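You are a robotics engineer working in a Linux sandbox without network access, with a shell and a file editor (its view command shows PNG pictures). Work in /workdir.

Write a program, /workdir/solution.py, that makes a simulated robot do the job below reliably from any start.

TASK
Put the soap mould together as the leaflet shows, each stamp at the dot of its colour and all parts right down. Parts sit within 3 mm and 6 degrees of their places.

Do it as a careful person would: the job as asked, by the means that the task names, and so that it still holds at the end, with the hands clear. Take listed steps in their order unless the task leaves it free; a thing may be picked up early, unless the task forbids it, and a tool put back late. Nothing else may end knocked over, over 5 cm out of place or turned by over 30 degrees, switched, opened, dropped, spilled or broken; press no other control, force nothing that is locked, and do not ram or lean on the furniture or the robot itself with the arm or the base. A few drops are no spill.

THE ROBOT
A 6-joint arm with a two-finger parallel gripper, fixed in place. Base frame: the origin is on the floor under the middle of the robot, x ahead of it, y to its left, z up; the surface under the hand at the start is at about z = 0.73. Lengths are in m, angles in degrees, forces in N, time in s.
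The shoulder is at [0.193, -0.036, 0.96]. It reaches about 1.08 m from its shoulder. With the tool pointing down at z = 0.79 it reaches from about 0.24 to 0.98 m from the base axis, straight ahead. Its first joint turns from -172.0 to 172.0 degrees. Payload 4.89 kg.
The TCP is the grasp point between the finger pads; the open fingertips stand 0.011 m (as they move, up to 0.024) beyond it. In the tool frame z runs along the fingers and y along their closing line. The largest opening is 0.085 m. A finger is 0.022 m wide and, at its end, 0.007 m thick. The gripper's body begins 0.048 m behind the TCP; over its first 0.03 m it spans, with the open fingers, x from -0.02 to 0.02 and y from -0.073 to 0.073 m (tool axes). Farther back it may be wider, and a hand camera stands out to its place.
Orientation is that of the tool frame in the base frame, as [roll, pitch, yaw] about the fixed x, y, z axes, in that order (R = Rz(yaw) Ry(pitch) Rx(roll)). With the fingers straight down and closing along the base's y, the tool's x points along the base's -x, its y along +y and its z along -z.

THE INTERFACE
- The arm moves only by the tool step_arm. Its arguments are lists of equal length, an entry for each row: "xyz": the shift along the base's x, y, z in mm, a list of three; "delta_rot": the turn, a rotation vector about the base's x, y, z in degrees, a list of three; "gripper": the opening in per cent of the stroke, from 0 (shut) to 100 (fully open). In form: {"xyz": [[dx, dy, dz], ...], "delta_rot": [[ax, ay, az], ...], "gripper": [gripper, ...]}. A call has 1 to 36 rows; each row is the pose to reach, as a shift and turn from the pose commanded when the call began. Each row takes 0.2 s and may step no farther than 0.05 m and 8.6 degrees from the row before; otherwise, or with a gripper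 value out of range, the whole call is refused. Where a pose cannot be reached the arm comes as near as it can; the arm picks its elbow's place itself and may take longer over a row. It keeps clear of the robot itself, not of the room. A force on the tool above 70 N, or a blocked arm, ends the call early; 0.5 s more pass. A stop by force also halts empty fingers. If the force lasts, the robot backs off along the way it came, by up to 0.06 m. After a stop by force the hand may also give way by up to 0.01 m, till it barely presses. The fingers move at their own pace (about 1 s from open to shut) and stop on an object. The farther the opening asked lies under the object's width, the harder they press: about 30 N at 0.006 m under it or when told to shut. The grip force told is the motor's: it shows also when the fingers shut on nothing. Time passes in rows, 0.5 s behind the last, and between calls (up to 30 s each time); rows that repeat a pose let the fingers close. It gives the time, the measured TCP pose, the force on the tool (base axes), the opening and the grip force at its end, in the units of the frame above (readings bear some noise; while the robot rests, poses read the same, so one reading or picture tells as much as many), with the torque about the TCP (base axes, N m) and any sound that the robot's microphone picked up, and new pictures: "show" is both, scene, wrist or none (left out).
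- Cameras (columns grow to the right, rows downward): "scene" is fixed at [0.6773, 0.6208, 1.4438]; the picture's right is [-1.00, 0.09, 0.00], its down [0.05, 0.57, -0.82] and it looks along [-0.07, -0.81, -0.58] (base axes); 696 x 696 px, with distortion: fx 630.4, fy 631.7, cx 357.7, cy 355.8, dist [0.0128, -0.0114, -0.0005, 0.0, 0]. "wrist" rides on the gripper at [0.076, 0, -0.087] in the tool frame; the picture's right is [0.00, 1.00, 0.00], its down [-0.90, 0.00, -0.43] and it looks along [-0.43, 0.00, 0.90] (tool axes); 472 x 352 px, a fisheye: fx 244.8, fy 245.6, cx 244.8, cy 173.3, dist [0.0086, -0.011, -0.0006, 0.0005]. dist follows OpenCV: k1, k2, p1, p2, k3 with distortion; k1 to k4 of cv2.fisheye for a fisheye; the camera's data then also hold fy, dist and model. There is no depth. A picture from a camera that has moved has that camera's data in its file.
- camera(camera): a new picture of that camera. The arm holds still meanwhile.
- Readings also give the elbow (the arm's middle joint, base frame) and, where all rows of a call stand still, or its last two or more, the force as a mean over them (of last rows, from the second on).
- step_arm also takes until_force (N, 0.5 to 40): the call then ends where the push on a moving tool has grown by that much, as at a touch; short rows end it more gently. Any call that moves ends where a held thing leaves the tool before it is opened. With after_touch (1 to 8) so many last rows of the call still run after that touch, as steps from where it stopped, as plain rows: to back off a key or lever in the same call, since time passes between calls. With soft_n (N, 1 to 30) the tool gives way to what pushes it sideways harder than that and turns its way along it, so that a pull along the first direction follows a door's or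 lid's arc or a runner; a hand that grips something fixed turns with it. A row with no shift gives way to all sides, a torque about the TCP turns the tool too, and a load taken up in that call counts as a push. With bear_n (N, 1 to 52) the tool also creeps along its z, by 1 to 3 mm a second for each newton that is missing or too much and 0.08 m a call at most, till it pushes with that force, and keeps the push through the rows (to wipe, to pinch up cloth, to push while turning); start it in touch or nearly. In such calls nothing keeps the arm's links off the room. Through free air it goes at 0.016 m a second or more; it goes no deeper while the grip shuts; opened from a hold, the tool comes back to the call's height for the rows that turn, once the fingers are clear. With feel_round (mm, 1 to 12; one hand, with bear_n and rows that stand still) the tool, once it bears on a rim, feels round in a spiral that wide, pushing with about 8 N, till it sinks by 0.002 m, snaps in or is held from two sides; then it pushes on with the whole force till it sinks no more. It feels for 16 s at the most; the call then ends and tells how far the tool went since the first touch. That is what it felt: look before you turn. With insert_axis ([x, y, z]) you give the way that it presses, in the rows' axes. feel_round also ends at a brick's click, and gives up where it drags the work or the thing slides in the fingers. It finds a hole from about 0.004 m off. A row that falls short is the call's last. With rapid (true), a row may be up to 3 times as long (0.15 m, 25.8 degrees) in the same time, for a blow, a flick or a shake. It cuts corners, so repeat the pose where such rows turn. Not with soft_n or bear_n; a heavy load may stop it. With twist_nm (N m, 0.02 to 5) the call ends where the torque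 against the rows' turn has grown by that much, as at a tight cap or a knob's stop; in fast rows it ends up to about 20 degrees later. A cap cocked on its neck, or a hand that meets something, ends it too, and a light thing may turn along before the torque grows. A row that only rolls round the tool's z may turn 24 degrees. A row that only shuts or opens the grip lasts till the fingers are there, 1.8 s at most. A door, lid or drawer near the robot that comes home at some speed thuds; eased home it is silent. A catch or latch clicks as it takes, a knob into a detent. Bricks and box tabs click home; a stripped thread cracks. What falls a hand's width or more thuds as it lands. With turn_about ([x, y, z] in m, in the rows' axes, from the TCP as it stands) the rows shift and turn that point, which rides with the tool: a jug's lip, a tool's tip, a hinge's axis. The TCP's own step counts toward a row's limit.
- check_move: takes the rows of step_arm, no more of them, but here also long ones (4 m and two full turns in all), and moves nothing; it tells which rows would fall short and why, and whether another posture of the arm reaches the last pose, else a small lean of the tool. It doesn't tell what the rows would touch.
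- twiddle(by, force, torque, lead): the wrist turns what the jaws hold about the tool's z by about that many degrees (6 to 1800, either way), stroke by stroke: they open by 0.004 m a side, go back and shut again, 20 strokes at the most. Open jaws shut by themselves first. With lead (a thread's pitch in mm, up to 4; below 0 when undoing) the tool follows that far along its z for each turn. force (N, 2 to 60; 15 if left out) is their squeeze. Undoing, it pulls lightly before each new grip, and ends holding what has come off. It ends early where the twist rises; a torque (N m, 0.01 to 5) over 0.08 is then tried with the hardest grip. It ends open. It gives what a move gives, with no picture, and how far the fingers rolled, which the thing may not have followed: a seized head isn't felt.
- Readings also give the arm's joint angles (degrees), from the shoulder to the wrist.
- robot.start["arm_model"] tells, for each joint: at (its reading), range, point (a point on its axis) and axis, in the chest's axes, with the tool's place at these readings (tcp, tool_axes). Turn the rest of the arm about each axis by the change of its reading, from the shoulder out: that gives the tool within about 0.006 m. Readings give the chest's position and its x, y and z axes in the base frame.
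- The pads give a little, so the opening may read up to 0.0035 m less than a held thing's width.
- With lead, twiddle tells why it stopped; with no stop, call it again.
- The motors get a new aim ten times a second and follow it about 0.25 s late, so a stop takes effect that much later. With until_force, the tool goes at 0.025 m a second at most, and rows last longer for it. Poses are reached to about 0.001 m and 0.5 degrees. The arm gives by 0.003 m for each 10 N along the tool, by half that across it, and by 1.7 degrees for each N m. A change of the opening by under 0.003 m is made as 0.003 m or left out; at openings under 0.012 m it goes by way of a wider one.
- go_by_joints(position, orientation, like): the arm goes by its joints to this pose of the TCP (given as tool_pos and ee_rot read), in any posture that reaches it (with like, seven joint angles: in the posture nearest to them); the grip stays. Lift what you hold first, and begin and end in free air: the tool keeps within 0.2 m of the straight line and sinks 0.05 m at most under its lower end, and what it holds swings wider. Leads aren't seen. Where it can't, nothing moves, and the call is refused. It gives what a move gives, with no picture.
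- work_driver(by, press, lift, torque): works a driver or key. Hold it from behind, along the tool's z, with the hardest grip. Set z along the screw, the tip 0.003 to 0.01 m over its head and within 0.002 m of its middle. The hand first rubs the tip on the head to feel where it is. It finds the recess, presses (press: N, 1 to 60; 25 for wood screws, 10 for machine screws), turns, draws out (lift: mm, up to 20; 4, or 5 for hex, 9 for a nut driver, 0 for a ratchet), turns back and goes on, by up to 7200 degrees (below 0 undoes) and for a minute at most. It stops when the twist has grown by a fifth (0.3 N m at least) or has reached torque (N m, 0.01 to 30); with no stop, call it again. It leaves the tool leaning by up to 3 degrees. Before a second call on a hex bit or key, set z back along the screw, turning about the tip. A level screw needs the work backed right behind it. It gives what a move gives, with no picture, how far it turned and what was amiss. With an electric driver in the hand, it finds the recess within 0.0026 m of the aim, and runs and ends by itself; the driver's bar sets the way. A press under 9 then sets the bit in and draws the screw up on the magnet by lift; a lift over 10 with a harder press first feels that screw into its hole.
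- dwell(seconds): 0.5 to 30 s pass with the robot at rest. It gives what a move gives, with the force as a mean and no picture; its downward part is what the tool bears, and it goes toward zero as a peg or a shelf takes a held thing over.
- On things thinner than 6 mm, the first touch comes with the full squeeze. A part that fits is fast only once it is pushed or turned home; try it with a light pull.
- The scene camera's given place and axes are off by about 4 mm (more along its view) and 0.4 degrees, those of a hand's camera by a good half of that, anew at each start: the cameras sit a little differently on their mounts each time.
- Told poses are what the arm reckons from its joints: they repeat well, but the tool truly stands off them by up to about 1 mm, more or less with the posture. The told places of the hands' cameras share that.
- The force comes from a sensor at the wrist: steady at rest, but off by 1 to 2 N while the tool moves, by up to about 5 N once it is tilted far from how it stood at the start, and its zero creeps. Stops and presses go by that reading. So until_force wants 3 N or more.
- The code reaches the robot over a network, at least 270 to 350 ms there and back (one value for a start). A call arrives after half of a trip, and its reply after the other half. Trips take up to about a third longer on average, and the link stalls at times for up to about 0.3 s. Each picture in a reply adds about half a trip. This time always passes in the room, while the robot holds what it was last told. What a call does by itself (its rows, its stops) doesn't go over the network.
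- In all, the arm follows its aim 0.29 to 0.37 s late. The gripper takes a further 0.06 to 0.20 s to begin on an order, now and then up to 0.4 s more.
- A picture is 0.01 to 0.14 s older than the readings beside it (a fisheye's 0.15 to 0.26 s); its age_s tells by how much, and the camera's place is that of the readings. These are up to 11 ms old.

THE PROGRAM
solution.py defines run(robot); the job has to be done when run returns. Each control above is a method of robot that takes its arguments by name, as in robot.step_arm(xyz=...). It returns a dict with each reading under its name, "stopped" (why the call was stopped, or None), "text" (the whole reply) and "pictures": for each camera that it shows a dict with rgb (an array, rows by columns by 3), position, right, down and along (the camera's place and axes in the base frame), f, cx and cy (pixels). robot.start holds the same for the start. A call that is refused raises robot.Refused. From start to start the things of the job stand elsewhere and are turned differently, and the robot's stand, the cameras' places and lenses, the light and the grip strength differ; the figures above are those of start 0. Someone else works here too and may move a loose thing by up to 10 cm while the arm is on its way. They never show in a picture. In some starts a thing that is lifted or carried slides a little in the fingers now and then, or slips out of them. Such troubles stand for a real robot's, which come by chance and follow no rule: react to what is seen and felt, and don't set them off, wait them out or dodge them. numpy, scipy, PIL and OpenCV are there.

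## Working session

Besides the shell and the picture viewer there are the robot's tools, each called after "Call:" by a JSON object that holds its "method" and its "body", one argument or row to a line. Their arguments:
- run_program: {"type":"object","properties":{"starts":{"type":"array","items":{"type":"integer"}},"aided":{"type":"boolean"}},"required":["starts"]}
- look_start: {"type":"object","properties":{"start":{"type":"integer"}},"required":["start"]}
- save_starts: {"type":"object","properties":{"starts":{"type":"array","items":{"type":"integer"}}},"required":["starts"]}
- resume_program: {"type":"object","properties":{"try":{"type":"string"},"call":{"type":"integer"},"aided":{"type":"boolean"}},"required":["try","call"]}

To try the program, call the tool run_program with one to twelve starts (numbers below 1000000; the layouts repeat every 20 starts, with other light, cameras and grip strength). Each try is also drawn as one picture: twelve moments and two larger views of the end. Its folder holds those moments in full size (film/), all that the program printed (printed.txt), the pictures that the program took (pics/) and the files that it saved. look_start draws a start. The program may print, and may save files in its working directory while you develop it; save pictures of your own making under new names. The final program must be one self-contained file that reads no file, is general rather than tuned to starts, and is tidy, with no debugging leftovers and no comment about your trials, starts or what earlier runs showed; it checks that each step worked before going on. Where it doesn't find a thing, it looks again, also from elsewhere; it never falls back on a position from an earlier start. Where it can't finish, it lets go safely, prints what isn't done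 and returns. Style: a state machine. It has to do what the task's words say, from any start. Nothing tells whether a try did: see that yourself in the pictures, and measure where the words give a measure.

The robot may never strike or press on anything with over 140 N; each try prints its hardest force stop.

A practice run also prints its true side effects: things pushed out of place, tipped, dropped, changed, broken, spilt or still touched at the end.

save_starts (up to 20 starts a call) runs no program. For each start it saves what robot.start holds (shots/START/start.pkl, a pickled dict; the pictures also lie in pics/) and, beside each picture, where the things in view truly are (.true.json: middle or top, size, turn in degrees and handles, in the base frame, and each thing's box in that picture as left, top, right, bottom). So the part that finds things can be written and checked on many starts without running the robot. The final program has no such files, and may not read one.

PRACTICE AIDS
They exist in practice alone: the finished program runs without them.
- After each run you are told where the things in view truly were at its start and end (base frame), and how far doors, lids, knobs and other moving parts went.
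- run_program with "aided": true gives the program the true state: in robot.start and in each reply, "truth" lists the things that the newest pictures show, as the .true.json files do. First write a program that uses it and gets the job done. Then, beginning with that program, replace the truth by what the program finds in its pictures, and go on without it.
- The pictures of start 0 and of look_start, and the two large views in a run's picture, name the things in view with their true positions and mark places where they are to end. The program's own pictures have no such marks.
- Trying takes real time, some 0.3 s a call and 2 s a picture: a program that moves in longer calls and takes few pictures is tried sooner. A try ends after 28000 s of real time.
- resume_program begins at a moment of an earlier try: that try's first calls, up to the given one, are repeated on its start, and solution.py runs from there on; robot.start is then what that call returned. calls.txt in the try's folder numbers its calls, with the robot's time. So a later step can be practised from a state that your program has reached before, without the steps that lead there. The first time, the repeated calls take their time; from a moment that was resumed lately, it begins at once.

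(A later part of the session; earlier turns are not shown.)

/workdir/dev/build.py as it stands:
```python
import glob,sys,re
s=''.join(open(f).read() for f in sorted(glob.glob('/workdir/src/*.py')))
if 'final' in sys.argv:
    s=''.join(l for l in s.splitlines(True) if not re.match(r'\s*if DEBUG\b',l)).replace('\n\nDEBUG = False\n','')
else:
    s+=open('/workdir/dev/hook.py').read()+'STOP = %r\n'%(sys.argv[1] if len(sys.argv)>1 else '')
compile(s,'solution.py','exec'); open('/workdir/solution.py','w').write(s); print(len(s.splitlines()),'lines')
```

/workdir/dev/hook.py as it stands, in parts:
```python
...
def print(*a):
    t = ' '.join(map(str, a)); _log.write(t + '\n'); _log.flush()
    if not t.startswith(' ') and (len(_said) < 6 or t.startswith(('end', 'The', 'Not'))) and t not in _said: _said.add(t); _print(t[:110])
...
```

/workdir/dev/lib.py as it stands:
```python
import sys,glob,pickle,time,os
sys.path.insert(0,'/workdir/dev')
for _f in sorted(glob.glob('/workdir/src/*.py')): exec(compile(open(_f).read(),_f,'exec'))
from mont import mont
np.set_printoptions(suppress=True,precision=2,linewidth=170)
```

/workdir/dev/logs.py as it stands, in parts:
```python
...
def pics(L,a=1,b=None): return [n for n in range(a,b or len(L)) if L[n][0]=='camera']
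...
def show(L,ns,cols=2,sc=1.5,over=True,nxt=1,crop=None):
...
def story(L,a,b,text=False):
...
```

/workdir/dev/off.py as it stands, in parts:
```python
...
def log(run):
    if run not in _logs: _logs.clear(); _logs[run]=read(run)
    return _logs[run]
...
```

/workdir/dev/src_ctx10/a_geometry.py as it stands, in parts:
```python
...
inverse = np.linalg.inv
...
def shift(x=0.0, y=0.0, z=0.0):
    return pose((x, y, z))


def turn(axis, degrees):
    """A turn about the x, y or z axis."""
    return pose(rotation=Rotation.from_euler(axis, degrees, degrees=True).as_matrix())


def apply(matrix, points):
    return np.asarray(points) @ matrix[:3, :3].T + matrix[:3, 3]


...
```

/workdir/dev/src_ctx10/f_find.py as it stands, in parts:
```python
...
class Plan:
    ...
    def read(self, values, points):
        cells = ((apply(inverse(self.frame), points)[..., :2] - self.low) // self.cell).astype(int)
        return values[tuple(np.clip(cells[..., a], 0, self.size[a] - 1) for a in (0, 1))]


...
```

```bash
cd /workdir && python3 dev/build.py && (python3 dev/fake.py 0 > /tmp/fake0.txt 2>&1 &) ; grep -n "" runs/021_start93/log.txt | awk -F: '$1>=95 && $1<=215' | cut -d: -f2- | tr '\n' '|' | sed 's/  */ /g' | fold -w 4000
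```

```text
2315 lines
 bed 0.86 [ 0.2 -0.4 0. ]| > insert call 104 pic 44 t 240 cpu 40 yellow stamp| bed 0.84 [-0.5 -0. -0. ]| in 1.2 [ 0.7 -0.2 0.2]| > verify call 109 pic 45 t 248 cpu 40 yellow stamp| bed 0.79 [ 0.3 0.7 -0.2]| sits 0.84 [ 0.33 -0. 0.43] rival 0.89 [ 0.38 -0.47 0.68] col 1.0| > choose call 116 pic 48 t 257 cpu 41 | costs [2.4 2.6]| > inspect call 116 pic 48 t 257 cpu 41 green stamp| inspect 0.76 [ 382. -335. 740.] [-0.02 -0.13 0.99]| plan 2.3 seat lean [7. 0.] | > pick call 120 pic 50 t 266 cpu 43 green stamp| near [0.75 0.99]| near [0.66 1. ]| grip 54.0 54.0 [ 0.3 0. -0.5 -0.5 -0.2 0.1]| > lift call 127 pic 52 t 281 cpu 44 green stamp| > carry call 129 pic 52 t 285 cpu 44 green stamp| > line_up call 132 pic 53 t 294 cpu 44 green stamp| HELD 20.3 [-0.3 -0. 1.2 0. 1.3 -0. ]| bed 0.8 [-0.1 -0.1 0.2]| bed 0.78 [ 0.1 -0.3 -0. ]| > insert call 136 pic 55 t 299 cpu 44 green stamp| bed 0.74 [-0.2 -0.2 0. ]| in 0.4 [ 0.1 -0.1 -0.2]| > verify call 141 pic 56 t 307 cpu 44 green stamp| bed 0.81 [ 0.5 0.7 -0.2]| sits 0.82 [ 0.56 -0. 0.12] rival 0.86 [ 0.5 -0.34 0.25] col 0.96| > choose call 148 pic 59 t 317 cpu 45 | costs [2.6]| > inspect call 148 pic 59 t 317 cpu 45 pink stamp| inspect 0.89 [ 285. -486. 746.] [0.28 0.31 0.91]| plan 2.8 seat lean [25. 0.] | > pick call 152 pic 61 t 328 cpu 46 pink stamp| near [0.65 0.94]| near [0.56 0.88]| grip 54.0 54.0 [ 0.4 0.6 -0.1 0. -0.2 0.2]| > lift call 159 pic 63 t 344 cpu 46 pink stamp| > carry call 161 pic 63 t 348 cpu 46 pink stamp| > line_up call 164 pic 64 t 356 cpu 46 pink stamp| HELD 12.0 [ 0.1 -0. 0.3 0. -3.2 -0. ]| bed 0.8 [-0.4 -1. 0.2]| bed 0.85 [-0.1 0.1 -0. ]| > insert call 168 pic 66 t 361 cpu 47 pink stamp| bed 0.85 [ 0.1 -0. -0. ]| in 0.2 [0.6 0.1 0.1]| > verify call 173 pic 67 t 370 cpu 47 pink stamp| bed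 0.77 [ 0.3 0.5 -0.2]| sits 0.88 [ 0.33 -0. 0.42] rival 0.89 [ 0.33 -0.21 0.57] col 0.94| > choose call 180 pic 70 t 378 cpu 48 | costs [ 0.5 13.7]| > inspect call 180 pic 70 t 378 cpu 50 long wall| slots [0.92 0.81] [716. 751.] -0.08| inspect 0.85 [913. -18. 764.] [0. 0. 1.]| plan 0.5 seat lean [0. 0.] | > pick call 184 pic 72 t 389 cpu 52 long wall| near [0.32 0.93]| near [0.12 0.75]| grip 16.0 15.9 [ 0.1 -0. 0.5 0.2 -0.4 0. ]| > lift call 191 pic 74 t 407 cpu 54 long wall| > carry call 193 pic 74 t 410 cpu 54 long wall| > line_up call 196 pic 75 t 419 cpu 54 long wall| bed 0.82 [-0.5 1.5 0.1]| bed 0.76 [-0.2 -0.1 0. ]| > insert call 200 pic 77 t 424 cpu 54 long wall| bed 0.8 [ 0. -0.1 -0. ]| in 2.9 [-0.2 0.5 0.2]| bed 0.78 [-0.1 0.6 0. ]| in -0.3 [-0.4 0.1 -0.4]| > verify call 208 pic 79 t 442 cpu 55 long wall| bed 0.77 [ 0.4 -1. -0.1]| slots [0.84 0.71] [690. 736.] -0.1| sits 0.82 [ 0.44 -0. 0.01] rival 0.84 [ 0.53 -0.21 0.1 ] col 0.88| > choose call 215 pic 82 t 458 cpu 56 | costs [13.7]| > inspect call 215 pic 82 t 458 cpu 57 long wall| slots [0.9 0.86] [1911. 1551.] -0.15| inspect 0.68 [1032. 50. 738.] [-0. 1. -0.]| plan 13.9 TABLE lean [45. 45.] | > pick call 223 pic 86 t 476 cpu 62 long wall| near [0.63 0.95]| near [0.55 0.91]| grip 45.0 44.8 [-0. 0.8 -0.1 -0.1 -0.1 -0.2]| > lift call 231 pic 88 t 502 cpu 65 long wall| > carry call 233 pic 88 t 506 cpu 65 long wall| > set_down call 236 pic 89 t 518 cpu 65 long wall| down 1.0| > inspect call 241 pic 90 t 526 cpu 65 long wall| inspect 0.75 [ 598. -214. 868.] [ 1. -0. 0.]| plan 4.7 seat lean [45. 45.] | > pick call 246 pic 92 t 535 cpu 66 long wall| near [0.43 0.89]| near [0.38 0.89]| grip 16.0 15.9 [-0.3 0.9 -0. 0.7 0. 0.7]| > lift call 252 pic 94 t 552 cpu 68 long wall| > carry call 254 pic 94 t 555 cpu 68 long wall|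 HELD 0.9 [ 7.2 -0. 7.5 0. 4. -0. ]| > line_up call 257 pic 95 t 564 cpu 68 long wall| bed 0.79 [ 0.4 -0.6 0. ]| bed 0.75 [ 0.1 0.1 -0. ]| > insert call 261 pic 97 t 568 cpu 68 long wall| HELD 5.9 [-0. -0. 0.1 0. 4.7 -0.1]| bed 0.8 [-0. 0. -0.]| in 12.2 [-4. -0.3 0.2]| bed 0.79 [-0.1 0.1 -0. ]| in -0.7 [ 0.7 -0.2 -0.2]| > verify call 269 pic 99 t 588 cpu 69 long wall| bed 0.76 [0.2 0.3 0. ]| slots [0.67 0.64] [767
. 751.] -0.04| sits 0.57 [0.47 0. 0.24] rival 0.68 [1.4 3.5 0.46] col 0.84|verify: the long wall may not sit right| > inspect call 276 pic 102 t 599 cpu 70 long wall| bed 0.72 [-0.4 0.3 -0. ]| slots [0.52 0.51] [485. 493.] -0.01| sits 0.55 [0.62 0. 0.07] rival 0.6 [2.41 4.07 0.61] col 0.78| > choose call 280 pic 104 t 605 cpu 70 | costs [2.2 2.2 2.1 2.2]| > inspect call 280 pic 104 t 605 cpu 79 pin| inspect 0.69 [ 528. -605. 778.] [-0. -0. 1.]| plan 2.3 seat lean [0. 0.] | > pick call 284 pic 106 t 622 cpu 82 pin|
```

```bash
cd /workdir && cat dev/logs.py; cat dev/hook.py; cat dev/judge.py
```

```text
exec(open('/workdir/dev/lib.py').read())
BYNAME={k.name:s for s,k in KINDS.items()}
def read(run):
    d=f'/workdir/{run}' if run.startswith('fake') else f'/workdir/runs/{run}'; L=[]
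    for fn in sorted(glob.glob(d+'/log*.pkl'),key=lambda s:(len(s),s)):
        f=open(fn,'rb')
        while True:
            try: L.append(pickle.load(f))
            except Exception: break
    return L   # L[0]=start, L[n]=call n
def things_of(snap): return [Thing(BYNAME[n],c,P.copy()) for n,c,P,_ in snap['things']]
def camera_of(snap):
    c=Camera(); c.mount=snap['mount']; c.balance(snap['grey']); return c
def view_of(L,n,cam=None):
    name,k,o,snap=L[n]; p=dict(o['pictures']['wrist']); p['rgb']=cv2.imdecode(p['rgb'],1)
    return View(p,snap['tool'],snap['opening'],cam or camera_of(snap))
def pics(L,a=1,b=None): return [n for n in range(a,b or len(L)) if L[n][0]=='camera']
def draw(things,v,sc=2,im=None,col=(0,255,255)):
    if im is None: im=cv2.resize(v.rgb,None,fx=sc,fy=sc,interpolation=cv2.INTER_CUBIC)
    for t in things:
        e=t.shape.edges(apply(inverse(t.pose),v.pose[:3,3])); P=apply(t.pose,e[0])
        if not len(P): continue
        P=P[v.shows(apply(t.pose,e[0]+.3*e[2]),[o for o in things if o is not t])]
        for p in v.pixels(apply(inverse(v.pose),P)):
            q=np.round((p+.5)*sc-.5).astype(int); im[q[1],q[0]]=col
    return im
def scene(L,n):
    snap=L[n][3]; T=things_of(snap)
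    if snap.get('held') is not None:
        for t,r in zip(T,snap['things']):
            if r[3]: t.pose=snap['tool']@snap['held']
    return T
def show(L,ns,cols=2,sc=1.5,over=True,nxt=1,crop=None):
    ims=[]
    for n in ns:
        v=view_of(L,n); m=min(n+nxt,len(L)-2); T=things_of(L[m][3]); snap=L[m][3]
        if snap.get('held') is not None:
            for t,r in zip(T,snap['things']):
                if r[3]: t.pose=L[n][3]['tool']@snap['held']
        im=draw(T if over else [],v,sc)
        if crop: im=im[int(crop[1]*sc):int(crop[3]*sc),int(crop[0]*sc):int(crop[2]*sc)]
        ims.append(np.ascontiguousarray(im))
    mont(ims,cols,labels=ns)
def resid(thing,v,others,sc=3,reach=1.5,im=None):
    """green: borne out; red: not"""
    if im is None: im=cv2.resize(v.rgb,None,fx=sc,fy=sc,interpolation=cv2.INTER_CUBIC)
    m=v.match(thing,reach,others); P,off,w,ln=m.points,m.offsets,m.weights,m.lengths
    for p,o,ww,l in zip(v.pixels(apply(inverse(v.pose),P)),off,w,ln):
        q=np.round((p+.5)*sc-.5).astype(int); good=min(3*ww,1)*np.exp(-(o/.9)**2)
        cv2.circle(im,tuple(map(int,q)),1,(0,255,0) if good>.5 else (255,0,0) if ww>.15 else (0,0,255),-1)
    return im
def around(im,v,thing,sc,pad=12):
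    p=v.pixels(apply(inverse(v.pose)@thing.pose,thing.shape.skin)); a=np.maximum(p.min(0)-pad,0)*sc; b=(p.max(0)+pad)*sc
    return np.ascontiguousarray(im[int(a[1]):int(b[1]),int(a[0]):int(b[0])])
def tool_of(o): return pose(np.array(o['tool_pos'])*1000,Rotation.from_euler('xyz',o['ee_rot'],degrees=True).as_matrix())
def aims(L):
    """(n, aim before, rows, tool after) per step call; aim is rebuilt as the program does"""
    aim=tool_of(L[0]); out=[]
    for n in range(1,len(L)-1):
        name,k,o,s=L[n]
        if name!='step_arm': continue
        if s.get('aim') is not None: aim=s['aim']
        rows=[pose(aim[:3,3]+d,Rotation.from_rotvec(r,degrees=True).as_matrix()@aim[:3,:3]) for d,r in zip(k['xyz'],k['delta_rot'])]; T=tool_of(o)
        out.append((n,aim,rows,T)); d,a=gap_between(T,rows[-1]); aim=T if o['stopped'] or d>8 or a>4 else rows[-1]
    return out
TN={'stamp':'soap stamp','long wall':'long mould','short wall':'short mould','divider':'divider','yoke':'yoke','pin':'pin','mould bed':'bed'}
def truth_of(L,n,thing):
    c=[t for t in L[n][2].get('truth',[]) if TN[KINDS[thing.shape].name] in t['name']]
    if not c: return None
    return min(c,key=lambda t:np.linalg.norm(np.array(t['centre'])*1000-thing.centre))
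def part_at(L,n,nxt=1):
    snap=L[min(n+nxt,len(L)-2)][3]
    for t,r in zip(things_of(snap),snap['things']):
        if r[3]:
            if snap['held'] is not None and L[n][3]['held'] is not None: t.pose=L[n][3]['tool']@snap['held']
            return t
def story(L,a,b,text=False):
    for n in range(a,b):
        name,k,o,snap=L[n]
        if name=='camera':
            p=part_at(L,n); t=p and truth_of(L,n,p)
            if t: print(n,snap['state'][:4],'pic est',p.centre.round(1),'tilt',round(np.degrees(np.arccos(p.pose[2,2])),1),'yaw',round(heading(p.pose)),'| true-est',(np.array(t['centre'])*1000-p.centre).round(1),'tilt',t['tilt'],'yaw',t['yaw'])
        elif snap['state'] not in('survey',):
            opts={x:y for x,y in k.items() if x not in('xyz','delta_rot','gripper')}
            print(n,snap['state'][:4],len(k['xyz']),np.round(k['xyz'][-1],1),opts or '','->',(np.array(o['tool_pos'])*1000-snap['tool'][:3,3]).round(1),'F',o['ft_force'],'op',round(o['opening']*1000,1),(o['stopped'] or '')[:(300 if text else 25)], *([l for l in o['text'].splitlines() if not any(l.startswith(x) for x in ('clock','tool_pos','ee_rot','ft_force','moment','opening','gripper_f','joint','elbow','chest','stopped'))] if text else []))


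import resource, pickle, time, traceback
DEBUG = True
np.set_printoptions(suppress=True, precision=2, linewidth=170)
_print = print; _said = set()
_log = open('log.txt', 'w')
def print(*a):
    t = ' '.join(map(str, a)); _log.write(t + '\n'); _log.flush()
    if not t.startswith(' ') and (len(_said) < 6 or t.startswith(('end', 'The', 'Not'))) and t not in _said: _said.add(t); _print(t[:110])
class Spy:
    def __init__(s, robot):
        s.r = robot; s.start = robot.start; s.Refused = robot.Refused; s.f = open('log0.pkl', 'wb'); s.chunk = 0; s.n = 0; s.tabled = False; s.pics = 0; s.clock = 0
        pickle.dump(robot.start, s.f)
    def __getattr__(s, name):
        def call(**k):
            o = getattr(s.r, name)(**k); s.n += 1; c = dict(o); s.clock = o.get('clock', s.clock); j = s.job
            if o.get('pictures'):
                s.pics += 1
                c['pictures'] = {n: dict(p, rgb=cv2.imencode('.png', p['rgb'])[1]) for n, p in o['pictures'].items()}
            if j.table and not s.tabled: s.tabled = True; pickle.dump(j.table.__dict__, open('table.pkl', 'wb'))
            snap = dict(things=[(KINDS[t.shape].name, t.colour, t.pose.copy(), t is j.part) for t in j.mould + j.boards + j.loose], held=j.held and j.held.pose.copy(),
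                        mount=j.camera.mount, grey=j.camera.grey, state=s.state, tool=j.arm.tool, opening=j.arm.opening, move=j.move and (j.move.grasp, j.move.width, j.move.target, j.move.seat and j.seats.index(j.move.seat)))
            if s.f.tell() > 30e6: s.f.close(); s.chunk += 1; s.f = open(f'log{s.chunk}.pkl', 'wb')
            pickle.dump((name, k, c, snap), s.f); s.f.flush()
            return o
        return call
def run(robot):
    spy = Spy(robot); job = spy.job = Job(spy)
    def wrap(name):
        f = getattr(job, name)
        def g():
            spy.state = name
            if name == STOP or spy.clock > CAP: raise SystemExit
            print(' >', name, 'call', spy.n, 'pic', spy.pics, 't', round(spy.clock), 'cpu', round(time.process_time()), job.part.name if job.part else '')
            return f()
        g.__name__ = name; setattr(job, name, g)
    for name in STATES.split(): wrap(name)
    try: job.run()
    except SystemExit: pass
    except Exception: print(traceback.format_exc()[-150:]); _log.write(traceback.format_exc())
    print('end calls', spy.n, 'pics', spy.pics, 't', round(spy.clock), 'cpu', round(time.process_time()), 'loose', len(job.loose), 'setbacks', job.setbacks, 'MB', resource.getrusage(0).ru_maxrss // 1024)
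    pickle.dump(('end', {}, {}, dict(things=[(KINDS[t.shape].name, t.colour, t.pose.copy(), False) for t in job.mould + job.boards + job.loose])), spy.f); spy.f.close()
CAP = 2700
STATES = 'find_bed calibrate survey choose inspect shove pick lift carry set_down line_up insert verify final_check refind_bed recover finish'
"""judge.py RUN...: last truth of the parts, in the bed's frame (aided runs only)"""
exec(open('/workdir/dev/logs.py').read())
import sys
for run in sys.argv[1:]:
    L=read(run); ns=[n for n in pics(L) if L[n][2].get('truth')]
    best=max(ns[-8:],key=lambda n:(len(L[n][2]['truth']),n)); T=L[best][2]['truth']
    bed=[t for t in T if t['name'].endswith('bed')][0]; B=shift(*np.array(bed['centre'])*1000)@turn('z',bed['yaw'])
    out=[]
    for t in T:
        if t is bed: continue
        p=apply(inverse(B),np.array(t['centre'])*1000)
        if abs(p[0])<170 and abs(p[1])<80: out.append(f"{t['name'].split()[0][:4]}({p[0]:.0f},{p[1]:.0f},{t['centre'][2]*1000:.0f}|{(t['yaw']-bed['yaw']+180)%360-180:.0f},{t['tilt']})")
    print(run,len(out),' '.join(out))
```

```bash
cd /workdir && cat > dev/t_93.py <<'E'
exec(open('/workdir/dev/off.py').read())
run='021_start93'; L=log(run)
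def rel(n,name):
    T=L[n][2].get('truth',[]); b=[t for t in T if t['name'].endswith('bed')]
    if not b: return
    b=b[0]; B=shift(*np.array(b['centre'])*1000)@turn('z',b['yaw'])
    print(n,L[n][3]['state'],b['centre'],b['yaw'],[(apply(inverse(B),np.array(t['centre'])*1000).round(1).tolist(),t['yaw']-b['yaw'],t['tilt'],t['foot_top_z']) for t in T if name in t['name']])
for n in pics(L,262,365): rel(n,'long')
story(L,261,270)
story(L,296,312)
show(L,pics(L,269,281)[:4],2,1.5)
E
python3 dev/t_93.py
```

```text
264 insert [0.715, -0.304, 0.741] -137.0 [([8.6, 37.1, 33.0], 181.0, 0, [0.75, 0.797]), ([-0.2, -35.4, 28.0], 0.0, 0, [0.747, 0.792])]
267 insert [0.715, -0.304, 0.741] -137.0 [([7.2, 37.0, 31.0], 180.0, 1, [0.747, 0.797]), ([-0.2, -35.4, 28.0], 0.0, 0, [0.747, 0.792])]
270 verify [0.715, -0.304, 0.741] -137.0 [([7.2, 37.0, 31.0], 180.0, 1, [0.747, 0.797]), ([-0.2, -35.4, 28.0], 0.0, 0, [0.747, 0.792])]
274 verify [0.715, -0.304, 0.741] -137.0 [([7.2, 37.0, 31.0], 180.0, 1, [0.747, 0.797]), ([-0.2, -35.4, 28.0], 0.0, 0, [0.747, 0.792])]
276 verify [0.715, -0.304, 0.741] -137.0 [([7.2, 37.0, 31.0], 180.0, 1, [0.747, 0.797]), ([-0.2, -35.4, 28.0], 0.0, 0, [0.747, 0.792])]
278 inspect [0.715, -0.304, 0.741] -137.0 [([7.2, 37.0, 31.0], 180.0, 1, [0.747, 0.797]), ([-0.2, -35.4, 28.0], 0.0, 0, [0.747, 0.792])]
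280 inspect [0.715, -0.304, 0.741] -137.0 [([7.2, 37.0, 31.0], 180.0, 1, [0.747, 0.797]), ([-0.2, -35.4, 28.0], 0.0, 0, [0.747, 0.792])]
282 inspect [0.715, -0.304, 0.741] -137.0 [([7.2, 37.0, 31.0], 180.0, 1, [0.747, 0.797]), ([-0.2, -35.4, 28.0], 0.0, 0, [0.747, 0.792])]
284 inspect [0.715, -0.304, 0.741] -137.0 [([7.2, 37.0, 31.0], 180.0, 1, [0.747, 0.797]), ([-0.2, -35.4, 28.0], 0.0, 0, [0.747, 0.792])]
287 pick [0.715, -0.304, 0.741] -137.0 [([7.2, 37.0, 31.0], 180.0, 1, [0.747, 0.797]), ([-0.2, -35.4, 28.0], 0.0, 0, [0.747, 0.792])]
289 pick [0.715, -0.304, 0.741] -137.0 [([7.2, 37.0, 31.0], 180.0, 1, [0.747, 0.797]), ([-0.2, -35.4, 28.0], 0.0, 0, [0.747, 0.792])]
293 carry [0.715, -0.304, 0.741] -137.0 [([7.2, 37.0, 31.0], 180.0, 1, [0.747, 0.797]), ([-0.2, -35.4, 28.0], 0.0, 0, [0.747, 0.792])]
295 line_up [0.715, -0.304, 0.741] -137.0 [([7.2, 37.0, 31.0], 180.0, 1, [0.747, 0.797]), ([-0.2, -35.4, 28.0], 0.0, 0, [0.747, 0.792])]
297 line_up [0.715, -0.304, 0.741] -137.0 [([7.2, 37.0, 31.0], 180.0, 1, [0.747, 0.797]), ([-0.2, -35.4, 28.0], 0.0, 0, [0.747, 0.792])]
301 insert [0.715, -0.304, 0.741] -137.0 [([7.2, 37.0, 31.0], 180.0, 1, [0.747, 0.797]), ([-0.2, -35.4, 28.0], 0.0, 0, [0.747, 0.792])]
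304 insert [0.715, -0.304, 0.741] -137.0 [([7.2, 37.0, 31.0], 180.0, 1, [0.747, 0.797]), ([-0.2, -35.4, 28.0], 0.0, 0, [0.747, 0.792])]
307 insert [0.715, -0.304, 0.741] -137.0 [([7.2, 37.0, 31.0], 180.0, 1, [0.747, 0.797]), ([-0.2, -35.4, 28.0], 0.0, 0, [0.747, 0.792])]
310 insert [0.715, -0.304, 0.741] -137.0 [([7.2, 37.0, 31.0], 180.0, 1, [0.747, 0.797]), ([-0.2, -35.4, 28.0], 0.0, 0, [0.747, 0.792])]
314 insert [0.715, -0.304, 0.741] -137.0 [([7.2, 37.0, 31.0], 180.0, 1, [0.747, 0.797]), ([-0.2, -35.4, 28.0], 0.0, 0, [0.747, 0.792])]
317 insert [0.715, -0.304, 0.741] -137.0 [([7.2, 37.0, 31.0], 180.0, 1, [0.747, 0.797]), ([-0.2, -35.4, 28.0], 0.0, 0, [0.747, 0.792])]
320 insert [0.715, -0.304, 0.741] -137.0 [([7.9, 36.4, 31.0], 180.0, 1, [0.747, 0.797]), ([-0.2, -35.4, 28.0], 0.0, 0, [0.747, 0.792])]
323 insert [0.715, -0.304, 0.741] -137.0 [([6.5, 36.3, 31.0], 180.0, 1, [0.747, 0.797]), ([-0.2, -35.4, 28.0], 0.0, 0, [0.747, 0.792])]
327 insert [0.715, -0.304, 0.741] -137.0 [([6.5, 36.3, 31.0], 180.0, 1, [0.747, 0.797]), ([-0.2, -35.4, 28.0], 0.0, 0, [0.747, 0.792])]
330 insert [0.715, -0.304, 0.741] -137.0 [([6.5, 36.3, 31.0], 180.0, 1, [0.747, 0.797]), ([-0.2, -35.4, 28.0], 0.0, 0, [0.747, 0.792])]
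334 insert [0.715, -0.304, 0.741] -137.0 [([6.5, 36.3, 31.0], 180.0, 1, [0.747, 0.797]), ([-0.2, -35.4, 28.0], 0.0, 0, [0.747, 0.792])]
337 insert [0.715, -0.304, 0.741] -137.0 [([6.5, 36.3, 31.0], 180.0, 1, [0.747, 0.797]), ([-0.2, -35.4, 28.0], 0.0, 0, [0.747, 0.792])]
341 insert [0.715, -0.304, 0.741] -137.0 [([6.5, 36.3, 31.0], 180.0, 1, [0.747, 0.797]), ([-0.2, -35.4, 28.0], 0.0, 0, [0.747, 0.792])]
344 insert [0.715, -0.304, 0.741] -137.0 [([6.5, 36.3, 31.0], 180.0, 1, [0.747, 0.797]), ([-0.2, -35.4, 28.0], 0.0, 0, [0.747, 0.792])]
348 insert [0.715, -0.304, 0.741] -137.0 [([6.5, 36.3, 31.0], 180.0, 1, [0.747, 0.797]), ([-0.2, -35.4, 28.0], 0.0, 0, [0.747, 0.792])]
351 insert [0.715, -0.304, 0.741] -137.0 [([4.4, 36.9, 31.0], 180.0, 2, [0.747, 0.797]), ([-0.2, -35.4, 28.0], 0.0, 0, [0.747, 0.792])]
354 insert [0.715, -0.304, 0.741] -137.0 [([5.1, 37.7, 31.0], 180.0, 2, [0.747, 0.798]), ([-0.2, -35.4, 28.0], 0.0, 0, [0.747, 0.792])]
357 insert [0.715, -0.304, 0.741] -137.0 [([5.1, 37.7, 31.0], 180.0, 3, [0.747, 0.798]), ([-0.2, -35.4, 28.0], 0.0, 0, [0.747, 0.792])]
360 verify [0.715, -0.304, 0.741] -137.0 [([5.1, 36.3, 31.0], 180.0, 1, [0.747, 0.797]), ([-0.2, -35.4, 28.0], 0.0, 0, [0.747, 0.792])]
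363 verify [0.715, -0.304, 0.741] -137.0 [([5.1, 36.3, 31.0], 180.0, 1, [0.747, 0.797]), ([-0.2, -35.4, 28.0], 0.0, 0, [0.747, 0.792])]
261 line 2 [ 0.1  0.  -5.4] {'until_force': 5.0} -> [ 0.6  0.5 -5. ] F [-1.9, 0.9, 2.2] op 15.9 
262 inse 2 [-1.9  1.  -0.9]  -> [-1.9  1.  -0.9] F [-1.5, 0.0, 2.2] op 15.9 
263 inse 13 [  0.    0.  -12.5] {'until_force': 5.0} -> [ 0.2 -0.2 -8. ] F [-2.3, -0.7, 1.9] op 15.9 stopped in row 11: the fo
264 inse pic est [ 738.6 -332.3  770.7] tilt 4.5 yaw 44 | true-est [-4.6 -4.7  3.3] tilt 0 yaw 44.0
265 inse 36 [-0.3 -0.2 -0.9]  -> [ 0.8  0.2 -0.6] F [-2.2, -0.7, 0.9] op 15.9 
266 inse 4 [ 0.  -0.  -3.5] {'until_force': 5.0} -> [0.  0.1 0. ] F [-2.1, 0.0, 1.2] op 15.9 stopped in row 4: the for
267 inse pic est [ 740.2 -330.7  768. ] tilt 0.4 yaw 43 | true-est [-5.2 -5.3  4. ] tilt 1 yaw 43.0
268 inse 2 [0. 0. 0.]  -> [ 0.4  0.3 -0. ] F [-2.1, -0.1, 1.2] op 22.6 
269 inse 4 [19.2 18.1 36.5]  -> [18.9 18.3 36.4] F [-2.4, -0.1, 0.4] op 22.6 
296 line 5 [  0.8  -1.4 -20.7] {'until_force': 5.0} -> [ -0.4  -2.  -20.3] F [-0.9, -0.1, -0.6] op 16.6 
297 line pic est [ 829.3 -247.   837.9] tilt 0.2 yaw 13 | true-est [-167.3 -107.   -83.9] tilt 0 yaw 43.0
298 line 2 [ 0.2  0.5 -5.9] {'until_force': 5.0} -> [ 0.5  0.5 -5.9] F [-0.4, -0.5, -0.5] op 16.6 
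299 inse 2 [-0.3  0.  -0.6]  -> [-0.1  0.   0.1] F [-0.7, -0.3, -0.7] op 16.6 
300 inse 36 [ -0.    0.  -35.5] {'until_force': 5.0} -> [-0.7  0.1 -5. ] F [-0.7, -0.5, 0.0] op 16.6 stopped in row 9: the for
301 inse pic est [ 829.9 -246.2  827.2] tilt 0.2 yaw 14 | true-est [-167.9 -107.8  -73.2] tilt 0 yaw 43.0
302 inse 36 [-0.1 -0.2 -2.2]  -> [-0.5 -0.5  0.1] F [-0.9, 0.3, 3.1] op 16.6 
303 inse 36 [  0.   -0.  -35.5] {'until_force': 5.0} -> [ 0.1 -0.4  0. ] F [-0.8, -0.3, -0.5] op 16.6 stopped in row 5: the for
304 inse pic est [ 830.2 -246.7  827.2] tilt 0.3 yaw 13 | true-est [-168.2 -107.3  -73.2] tilt 0 yaw 43.0
305 inse 36 [-0.5  0.4 -2.2]  -> [-1.2  0.6 -0.2] F [0.0, -0.2, 3.3] op 16.6 
306 inse 36 [  0.   -0.  -35.4] {'until_force': 5.0} -> [ 0.3 -0.1  0. ] F [-1.1, -0.6, -0.3] op 16.6 stopped in row 4: the for
307 inse pic est [ 830.1 -246.3  827.1] tilt 0.2 yaw 13 | true-est [-168.1 -107.7  -73.1] tilt 0 yaw 43.0
308 inse 36 [-0.3 -0.5 -2.2]  -> [-1.2 -0.6 -0.2] F [-0.5, -0.2, 2.5] op 16.6 
309 inse 36 [  0.  -0. -36.] {'until_force': 5.0} -> [0.1 0.  0. ] F [-0.8, -0.4, -0.2] op 16.6 stopped in row 4: the for
310 inse pic est [ 829.6 -246.7  827. ] tilt 0.2 yaw 14 | true-est [-167.6 -107.3  -73. ] tilt 0 yaw 43.0
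311 inse 2 [-0.  -0.   4.6]  -> [-0.8 -0.   3.9] F [-0.9, -0.6, -0.6] op 16.6 
```

View /workdir/dev/a.png

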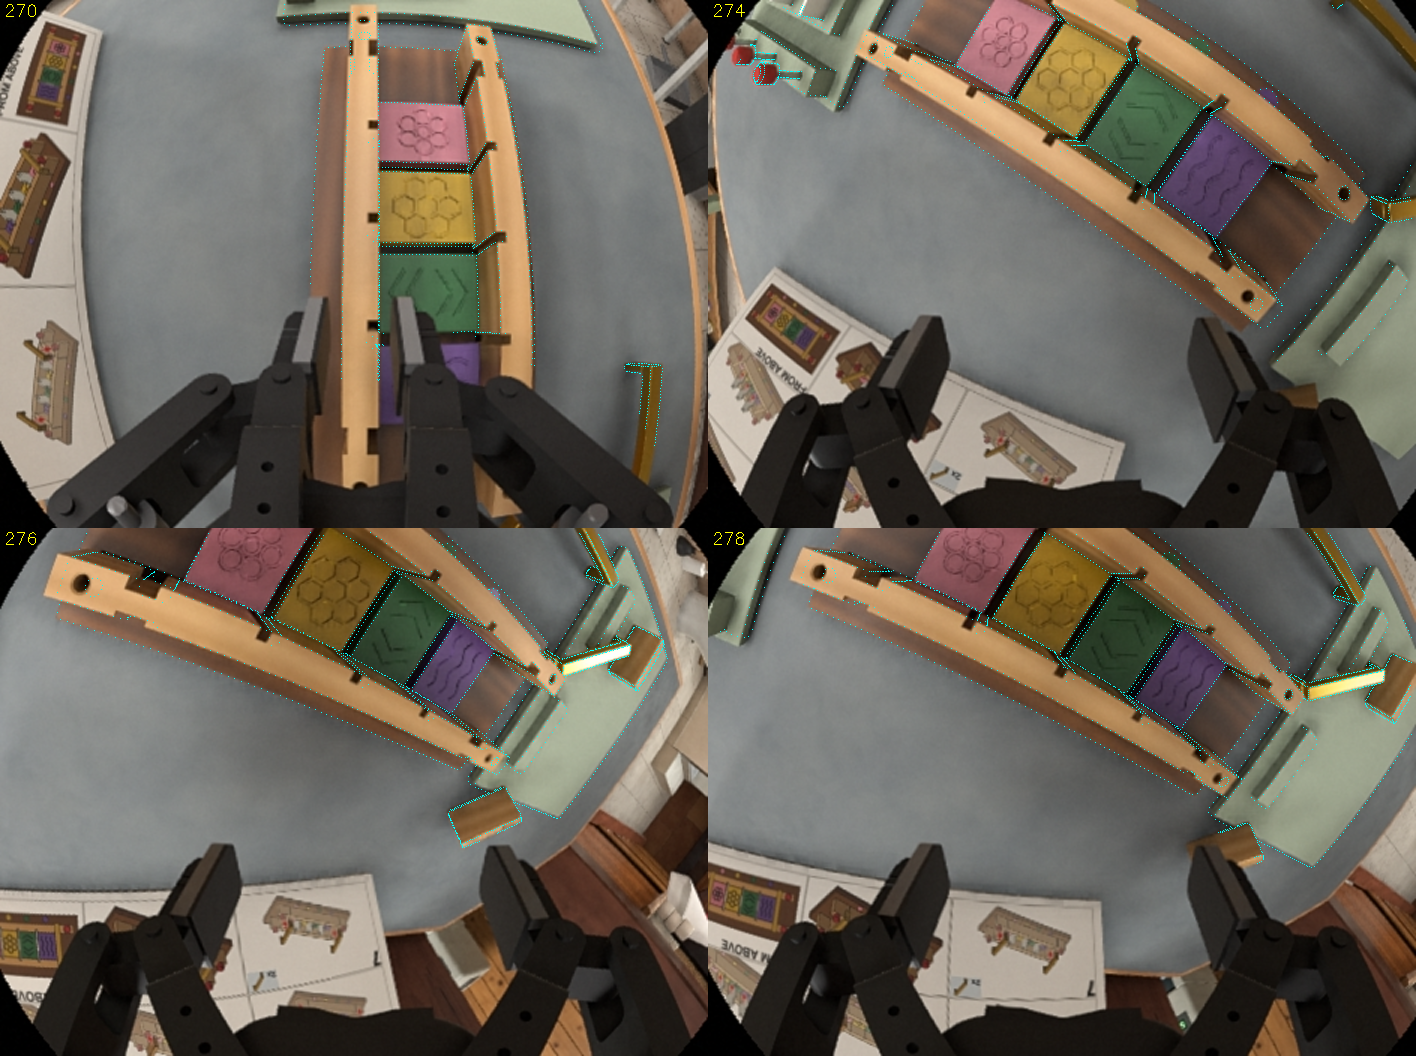

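```bash
cd /workdir && cat src/c_sight.py
```

```text
# ---------------------------------------------------------------- seeing

@dataclass(eq=False)
class Thing:
    shape: Shape
    colour: str
    pose: np.ndarray

    @property
    def centre(self):
        return apply(self.pose, self.shape.centre)

    @property
    def heart(self):
        """The middle of its coloured surface."""
        return apply(self.pose, self.shape.skin.mean(0))

    @property
    def name(self):
        return name_of(self.shape, self.colour)

    def at(self, place):
        return Thing(self.shape, self.colour, place)

    def is_a(self, shape, colour):
        return self.shape is shape and self.colour == colour


# Tints against the grey table top, as log(red / green) and log(green / blue): each colour runs
# from its pale look under glare to its deep look in shade, with a spread to either side.
TINTS = {
    "table": ((-0.015, 0.0), (0.0, -0.005), 0.018),
    "white": ((0.025, 0.055), (0.03, 0.12), 0.02),
    "board": ((-0.04, 0.115), (-0.11, 0.27), 0.022),
    "bed": ((0.2, 0.14), (0.42, 0.41), 0.024),
    "wood": ((0.18, 0.23), (0.35, 0.58), 0.024),
    "yellow": ((0.06, 0.45), (0.42, 2.2), 0.1),
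    "green": ((-0.3, 0.25), (-0.8, 0.65), 0.06),
    "purple": ((0.13, -0.22), (0.38, -0.62), 0.05),
    "pink": ((0.13, -0.08), (0.52, -0.09), 0.03),
    "red": ((0.55, 0.04), (1.3, 0.22), 0.07),
}


def tint(rgb, grey):
    return -np.diff(np.log((rgb + 4.0) / (grey + 4.0)))


class Camera:
    """What is learnt about the hand camera: its place on its mount and its colour cast."""

    def __init__(self):
        self.mount = np.eye(4)
        self.balance(np.full(3, 128.0), doubt=0.05)

    def balance(self, grey, doubt=0.0):
        """Tabulates the chance of each colour for every pixel value, given the table's grey."""
        rgb = grid(box(*[(0, 256)] * 3), 4).astype(np.float32)
        tints, noise = tint(rgb, grey), np.hypot(1.3 / (rgb.min(1) + 4), doubt)
        odds = {}
        for colour, (pale, deep, spread) in TINTS.items():
            run = np.subtract(deep, pale)
            nearest = pale + np.clip((tints - pale) @ run / (run @ run), 0, 1)[:, None] * run
            width = np.hypot(spread, noise)
            odds[colour] = np.exp(-0.5 * np.sum((tints - nearest) ** 2, 1) / width ** 2) * 0.03 / width
        glaring = rgb[:, 1] > min(1.55 * grey[1], 235)
        odds["white"] += odds["table"] * glaring
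        odds["table"] *= ~glaring
        total = sum(odds.values()) + np.where(rgb.max(1) < 0.25 * grey[1], 1, 0.003)
        self.grey = grey
        self.tables = {colour: np.float16(odd / total).reshape(64, 64, 64) for colour, odd in odds.items()}

    def chance(self, colour, rgb):
        return self.tables[colour][tuple(np.moveaxis(rgb.astype(np.uint8) >> 2, -1, 0))].astype(np.float32)


def blend(picture, pixels, method=cv2.INTER_LINEAR):
    """The picture's values at a two-dimensional array of pixels."""
    return cv2.remap(picture, pixels.astype(np.float32), None, method, borderMode=cv2.BORDER_REPLICATE)


@dataclass
class Match:
    """Edge samples of a thing as one picture bears them out."""
    rows: np.ndarray        # which of the shape's edge samples they are
    points: np.ndarray
    pull: np.ndarray        # how their pixels move across the edge with them
    offsets: np.ndarray     # how many pixels off the picture has them
    weights: np.ndarray     # how clearly it shows them
    lengths: np.ndarray     # how much of an edge each one stands for

    @property
    def borne_out(self):
        return np.minimum(3 * self.weights, 1) * np.exp(-(self.offsets / 0.9) ** 2)


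class View:
    """One picture of the hand camera."""

    def __init__(self, picture, tool, opening, camera):
        axes = Rotation.from_matrix(np.array([picture[k] for k in ("right", "down", "along")]).T)
        self.told = pose(np.array(picture["position"]) * 1000, axes.as_matrix())
        self.camera, self.rgb = camera, picture["rgb"]
        self.focus = np.array([picture["f"], picture["fy"]])
        self.middle = np.array([picture["cx"], picture["cy"]])
        self.bend = np.r_[picture["dist"][3::-1], 1]
        usable = np.zeros(self.rgb.shape[:2], np.uint8)
        cv2.circle(usable, (self.rgb.shape[1] // 2, self.rgb.shape[0] // 2), int(1.06 * picture["f"]), 1, -1)
        for part in finger_boxes(opening):
            pixels = self.pixels(apply(inverse(self.pose) @ tool, corners(part)))
            cv2.fillConvexPoly(usable, cv2.convexHull(pixels.round().astype(np.int32)), 0)
        self.usable = cv2.erode(usable, np.ones((7, 7)), borderValue=0) > 0

    @property
    def pose(self):
        return self.told @ self.camera.mount

    def pixels(self, local):
        radius = np.hypot(local[..., 0], local[..., 1]) + 1e-9
        angle = np.arctan2(radius, local[..., 2])
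        scale = angle * np.polyval(self.bend, angle ** 2) / radius
        return local[..., :2] * scale[..., None] * self.focus + self.middle

    def locate(self, points):
        """The pixel rows and columns of points, and whether the picture covers them."""
        return self.locate_local(apply(inverse(self.pose), points))

    def locate_local(self, local):
        pixels = self.pixels(local).round().astype(int)
        rows, columns = (np.clip(pixels[..., 1 - a], 0, self.usable.shape[a] - 1) for a in (0, 1))
        return rows, columns, self.usable[rows, columns] & (local[..., 2] > 0)

    def colours(self, points):
        """The pixel values at those of the points that the picture covers."""
        rows, columns, seen = self.locate(points)
        return self.rgb[rows[seen], columns[seen]]

    def shows(self, points, things):
        """Which points are in the picture and not behind one of the things."""
        seen = self.locate(points)[2]
        for thing in things:
            back = inverse(thing.pose)
            local, eye = apply(back, points), apply(back, self.pose[:3, 3])
            near = np.flatnonzero(seen & screened(local, eye, thing.shape.bounds[None]))
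            seen[near] = ~screened(local[near], eye, thing.shape.boxes)
        return seen

    def paint(self, mask, thing):
        """Fills the thing's silhouette in a mask."""
        to_camera = inverse(self.pose) @ thing.pose
        for solid in thing.shape.solids:
            cuts = np.linspace(*solid[:, 0], int((solid[1, 0] - solid[0, 0]) / 40) + 2)
            for span in zip(cuts, cuts[1:]):
                local = apply(to_camera, corners(np.c_[span, solid[:, 1:]]))
                if local[:, 2].min() > 0:
                    cv2.fillConvexPoly(mask, cv2.convexHull(np.int32(self.pixels(local).round())), 1)

    def leave_out(self, thing):
        mask = np.zeros(self.usable.shape, np.uint8)
        self.paint(mask, thing)
        self.usable &= cv2.dilate(mask, np.ones((9, 9))) == 0

    def colour_share(self, thing, others):
        """How much of the thing's visible surface has its colour, and how many samples tell so."""
        points = apply(thing.pose, thing.shape.skin)
        seen = self.shows(points, [thing, *others])
        facing = abs(np.sum(unit(self.pose[:3, 3] - points) @ thing.pose[:3, :3] * thing.shape.normals, 1))[seen]
        matching = self.camera.chance(thing.colour, self.colours(points[seen])) > 0.2
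        return facing @ matching / max(facing.sum(), 1), facing.sum()

    def match(self, thing, reach, others):
        """Looks for the thing's edges within reach pixels of where they should be.

        Far searches go by the colour's border, near ones by contrast.
        """
        to_camera = inverse(self.pose) @ thing.pose
        edges = thing.shape.edges(inverse(to_camera)[:3, 3])
        keep = self.shows(apply(thing.pose, edges[0] + 0.3 * edges[2]), others) & (edges[3] | (reach < 4))
        points, along, outward, outline, numbers = (column[keep] for column in edges)
        if not len(points):
            return Match(np.flatnonzero(keep), *np.zeros((2, 0, 3)), *np.zeros((3, 0)))
        local = apply(to_camera, points)
        pixels = self.pixels(local)
        slopes = np.stack([self.pixels(local + axis / 100) - pixels for axis in to_camera[:3, :3].T], -1) * 100
        tangent = np.einsum("nij,nj->ni", slopes, along)
        lengths = np.minimum(np.linalg.norm(tangent, axis=1) * thing.shape.spacing / 3, 2)
        tangent = unit(tangent)
        normal = tangent[:, ::-1] * (1, -1)
        normal *= np.where(np.einsum("ni,nij,nj->n", normal, slopes, outward) < 0, -1, 1)[:, None]

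        steps = np.arange(-reach - 2.5, reach + 2.6, 0.5)
        across = pixels[:, None] + steps[:, None] * normal[:, None]
        profile = np.mean([blend(self.rgb, across + k * tangent[:, None], cv2.INTER_CUBIC)
                           for k in (-1, 0, 1)], 0)
        mine = self.camera.chance(thing.colour, profile)
        free = blend(self.usable.view(np.uint8), across, cv2.INTER_NEAREST)
        if reach >= 4:
            strength = np.maximum(-ndimage.gaussian_filter1d(mine, 2.5, 1, order=1, mode="nearest"), 0) * 7
            fitting = free
        else:
            contrast = np.linalg.norm(ndimage.gaussian_filter1d(profile, 1.2, 1, order=1, mode="nearest"), axis=2)
            strength = (contrast - 1.5) / 6
            inner, outer = np.roll(mine, 3, 1), np.roll(mine, -3, 1)
            fitting = free * (0.25 + np.where(outline[:, None], inner * (1 - 0.7 * outer), 1))
        before, here, after = strength[:, 4:-6], strength[:, 5:-5], strength[:, 6:-4]
        peaks = (here >= before) & (here > after) & (here > 0)
        merit = peaks * np.sqrt(abs(here)) * (fitting * np.exp(-0.5 * (steps / reach) ** 2))[:, 5:-5]
        best = np.arange(len(merit)), merit.argmax(1)
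        curve = np.minimum(before[best] - 2 * here[best] + after[best], -1e-6)
        offsets = steps[5:-5][best[1]] + np.clip((before[best] - after[best]) / curve / 4, -0.5, 0.5)
        weights = np.clip(here[best], 0, 1) * (merit[best] > 0)

        apart = ~crowded(pixels, normal, outline, numbers)
        pull = np.einsum("ni,nij->nj", normal, slopes) @ thing.pose[:3, :3].T
        return Match(*(column[apart] for column in (
            np.flatnonzero(keep), apply(thing.pose, points), pull, offsets, weights, lengths)))


def crowded(pixels, normals, outline, numbers):
    """Which edge samples lie too near another edge to be told from it; of two outlines the outer counts."""
    pairs = cKDTree(pixels).query_pairs(3.8, output_type="ndarray")
    one, other = np.vstack([pairs, pairs[:, ::-1]]).T
    covered = (outline[other] & (np.sum(normals[one] * normals[other], 1) > 0.7)
               & (np.sum(normals[one] * (pixels[other] - pixels[one]), 1) > 0.05))
    lost = (numbers[one] != numbers[other]) & (covered | ~outline[one])
    return np.isin(np.arange(len(pixels)), one[lost])


FREE = (20, 20, 20, 15, 15, 15)
LEVEL = (20, 20, 0.001, 0.001, 0.001, 15)
SOFT_PADS = (0.2, 0.5, 0.2, 0.7, 0.2, 0.7)
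BETWEEN_PADS = (0.2, 0.1, 2, 0.1, 2, 0.1)
SLIDES, SWINGS = (0, 2, 4, 6, 9, 12), (0, -5, 5, -11, 11)   # mm, degrees: how a held part may have moved
FAR_TO_NEAR = (12, 8, 6, 4, 3, 2, 1.5)
NEAR = (5, 3, 2, 1.5)


def leverage(frame, match):
    """How the pixels of edge points move with a shift and turn about the frame's axes."""
    pull = match.pull @ frame[:3, :3]
    return np.c_[pull, np.cross(apply(inverse(frame), match.points), pull)]


def align(group, views, others=(), reaches=FAR_TO_NEAR, slack=FREE, frame=None, calibrate=False):
    """Moves a group of things as one till their edges meet those in the views.

    The slack tells how far (mm, degrees) they may be off along and about the frame's axes.
    With calibrate, the camera's place on its mount is corrected as well.
    """
    frame = pose(group[0].centre, group[0].pose[:3, :3]) if frame is None else frame
    stiffness = np.r_[slack[:3], np.radians(slack[3:]), [3] * 3, [0.01] * 3][:12 if calibrate else 6] ** -2.0
    gone = np.zeros(len(stiffness))
    for reach in reaches:
        rows = []
        for view, thing in itertools.product(views, group):
            match = view.match(thing, reach, [t for t in (*group, *others) if t is not thing])
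            mount = [-leverage(view.pose, match)] if calibrate else []
            rows.append(np.column_stack([leverage(frame, match), *mount, match.offsets,
                                         match.weights * match.lengths]))
        rows = np.vstack(rows)
        slopes, offsets, step = rows[:, :-2], rows[:, -2], np.zeros(len(gone))
        for tolerance in (1.0, 0.5, 0.3, 0.25, 0.25):
            weights = rows[:, -1] / (1 + ((offsets - slopes @ step) / (tolerance * reach)) ** 2)
            weights *= min(1, 3 / reach) ** 2
            step = np.linalg.solve((slopes.T * weights) @ slopes + np.diag(stiffness),
                                   (slopes.T * weights) @ offsets - stiffness * gone)
        gone += step
        motion = frame @ from_twist(step[:6]) @ inverse(frame)
        frame = motion @ frame
        for thing in group:
            thing.pose = motion @ thing.pose
        if calibrate:
            views[0].camera.mount = views[0].camera.mount @ from_twist(step[6:])


def edge_share(thing, views, others):
    """The share of the thing's edges that the views bear out, and how many samples tell so."""
    matches = [view.match(thing, 1.5, others) for view in views]
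    length = sum(match.lengths.sum() for match in matches)
    return sum(match.borne_out @ match.lengths for match in matches) / max(length, 1), length


def colour_share(thing, views, others):
    """The share of the thing's surface that has its colour in the views, and how many samples tell so."""
    shares, counts = np.reshape([view.colour_share(thing, others) for view in views], (-1, 2)).T
    return shares @ counts / max(counts.sum(), 10), counts.sum()


def best_fit(thing, places, views, others, slack, frame=None):
    """Fits the thing closely from each of the places; gives the best share of edges borne out, and that pose."""
    fits = [thing.at(place) for place in places]
    for fit in fits:
        align([fit], views, others, (2, 2, 1.5), slack, frame)
    return max(((edge_share(fit, views, others)[0], fit.pose) for fit in fits), key=lambda fit: fit[0])


def traced(thing, view, others):
    """The thing's shape with only those edges that the view shows clearly, each just where it is seen.

    Fitted to a later view from the same place, it tells how the thing has moved, free of the shape's errors.
    """
    back = inverse(thing.pose)
    match = view.match(thing, 2, others)
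    seen = match.points + match.pull * (match.offsets / np.sum(match.pull ** 2, 1))[:, None]
    clear = match.weights > 0.3
    edges = [column[match.rows[clear]] for column in thing.shape.edges(apply(back, view.pose[:3, 3]))]
    shape = copy.copy(thing.shape)
    shape.edges = lambda eye: (apply(back, seen[clear]), *edges[1:])
    return shape




def motion_evidence(before, after, view, others):
    """How clearly the view shows that traced edges have moved so; positive where it is beyond doubt.

    Only edges count that the motion would shift in the picture, and a greater motion needs more of them.
    """
    old, new = (view.match(thing, 1.5, others) for thing in (before, after))
    _, were, are = np.intersect1d(old.rows, new.rows, return_indices=True)
    shifted, found = np.ones(len(old.rows)), np.zeros(len(old.rows))
    shifted[were] = abs(np.sum(new.pull[are] * (new.points[are] - old.points[were]), 1)) > 1.3
    found[were] = new.borne_out[are]
    size = np.linalg.norm(after.centre - before.centre) + gap_between(before.pose, after.pose)[1]
    return (old.lengths * shifted) @ (found - 1.6 * old.borne_out - 0.1) - 2.5 - 0.25 * size


def motion_in_hand(seen, pads, slants, view, others):
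    """How traced edges have slid down or swung between the pads, as a motion in the base frame."""
    seen = seen.at(seen.pose)
    align([seen], [view], others, (2, 2, 1.5), SOFT_PADS, pads)
    hanging = pads @ turn("y", np.degrees(np.arctan2(-pads[2, 0], -pads[2, 2])))
    fits = [seen.at(hanging @ shift(z=slide) @ turn("y", swing) @ inverse(hanging)
                    @ pads @ turn("x", slant) @ inverse(pads) @ seen.pose)
            for slide, swing, slant in itertools.product(SLIDES, SWINGS, slants)]
    for fit in fits:
        align([fit], [view], others, (2, 2, 1.5), BETWEEN_PADS, hanging)
    evidence = [motion_evidence(seen, fit, view, others) for fit in fits]
    if DEBUG and max(evidence) > -1.5: print('   HELD' if max(evidence) > 0 else '   held', round(max(evidence), 1), (to_twist(inverse(pads) @ fits[np.argmax(evidence)].pose @ inverse(seen.pose) @ pads) * [1, 1, 1, 57, 57, 57]).round(1))
    return fits[np.argmax(evidence)].pose @ inverse(seen.pose) if max(evidence) > 0 else np.eye(4)
```

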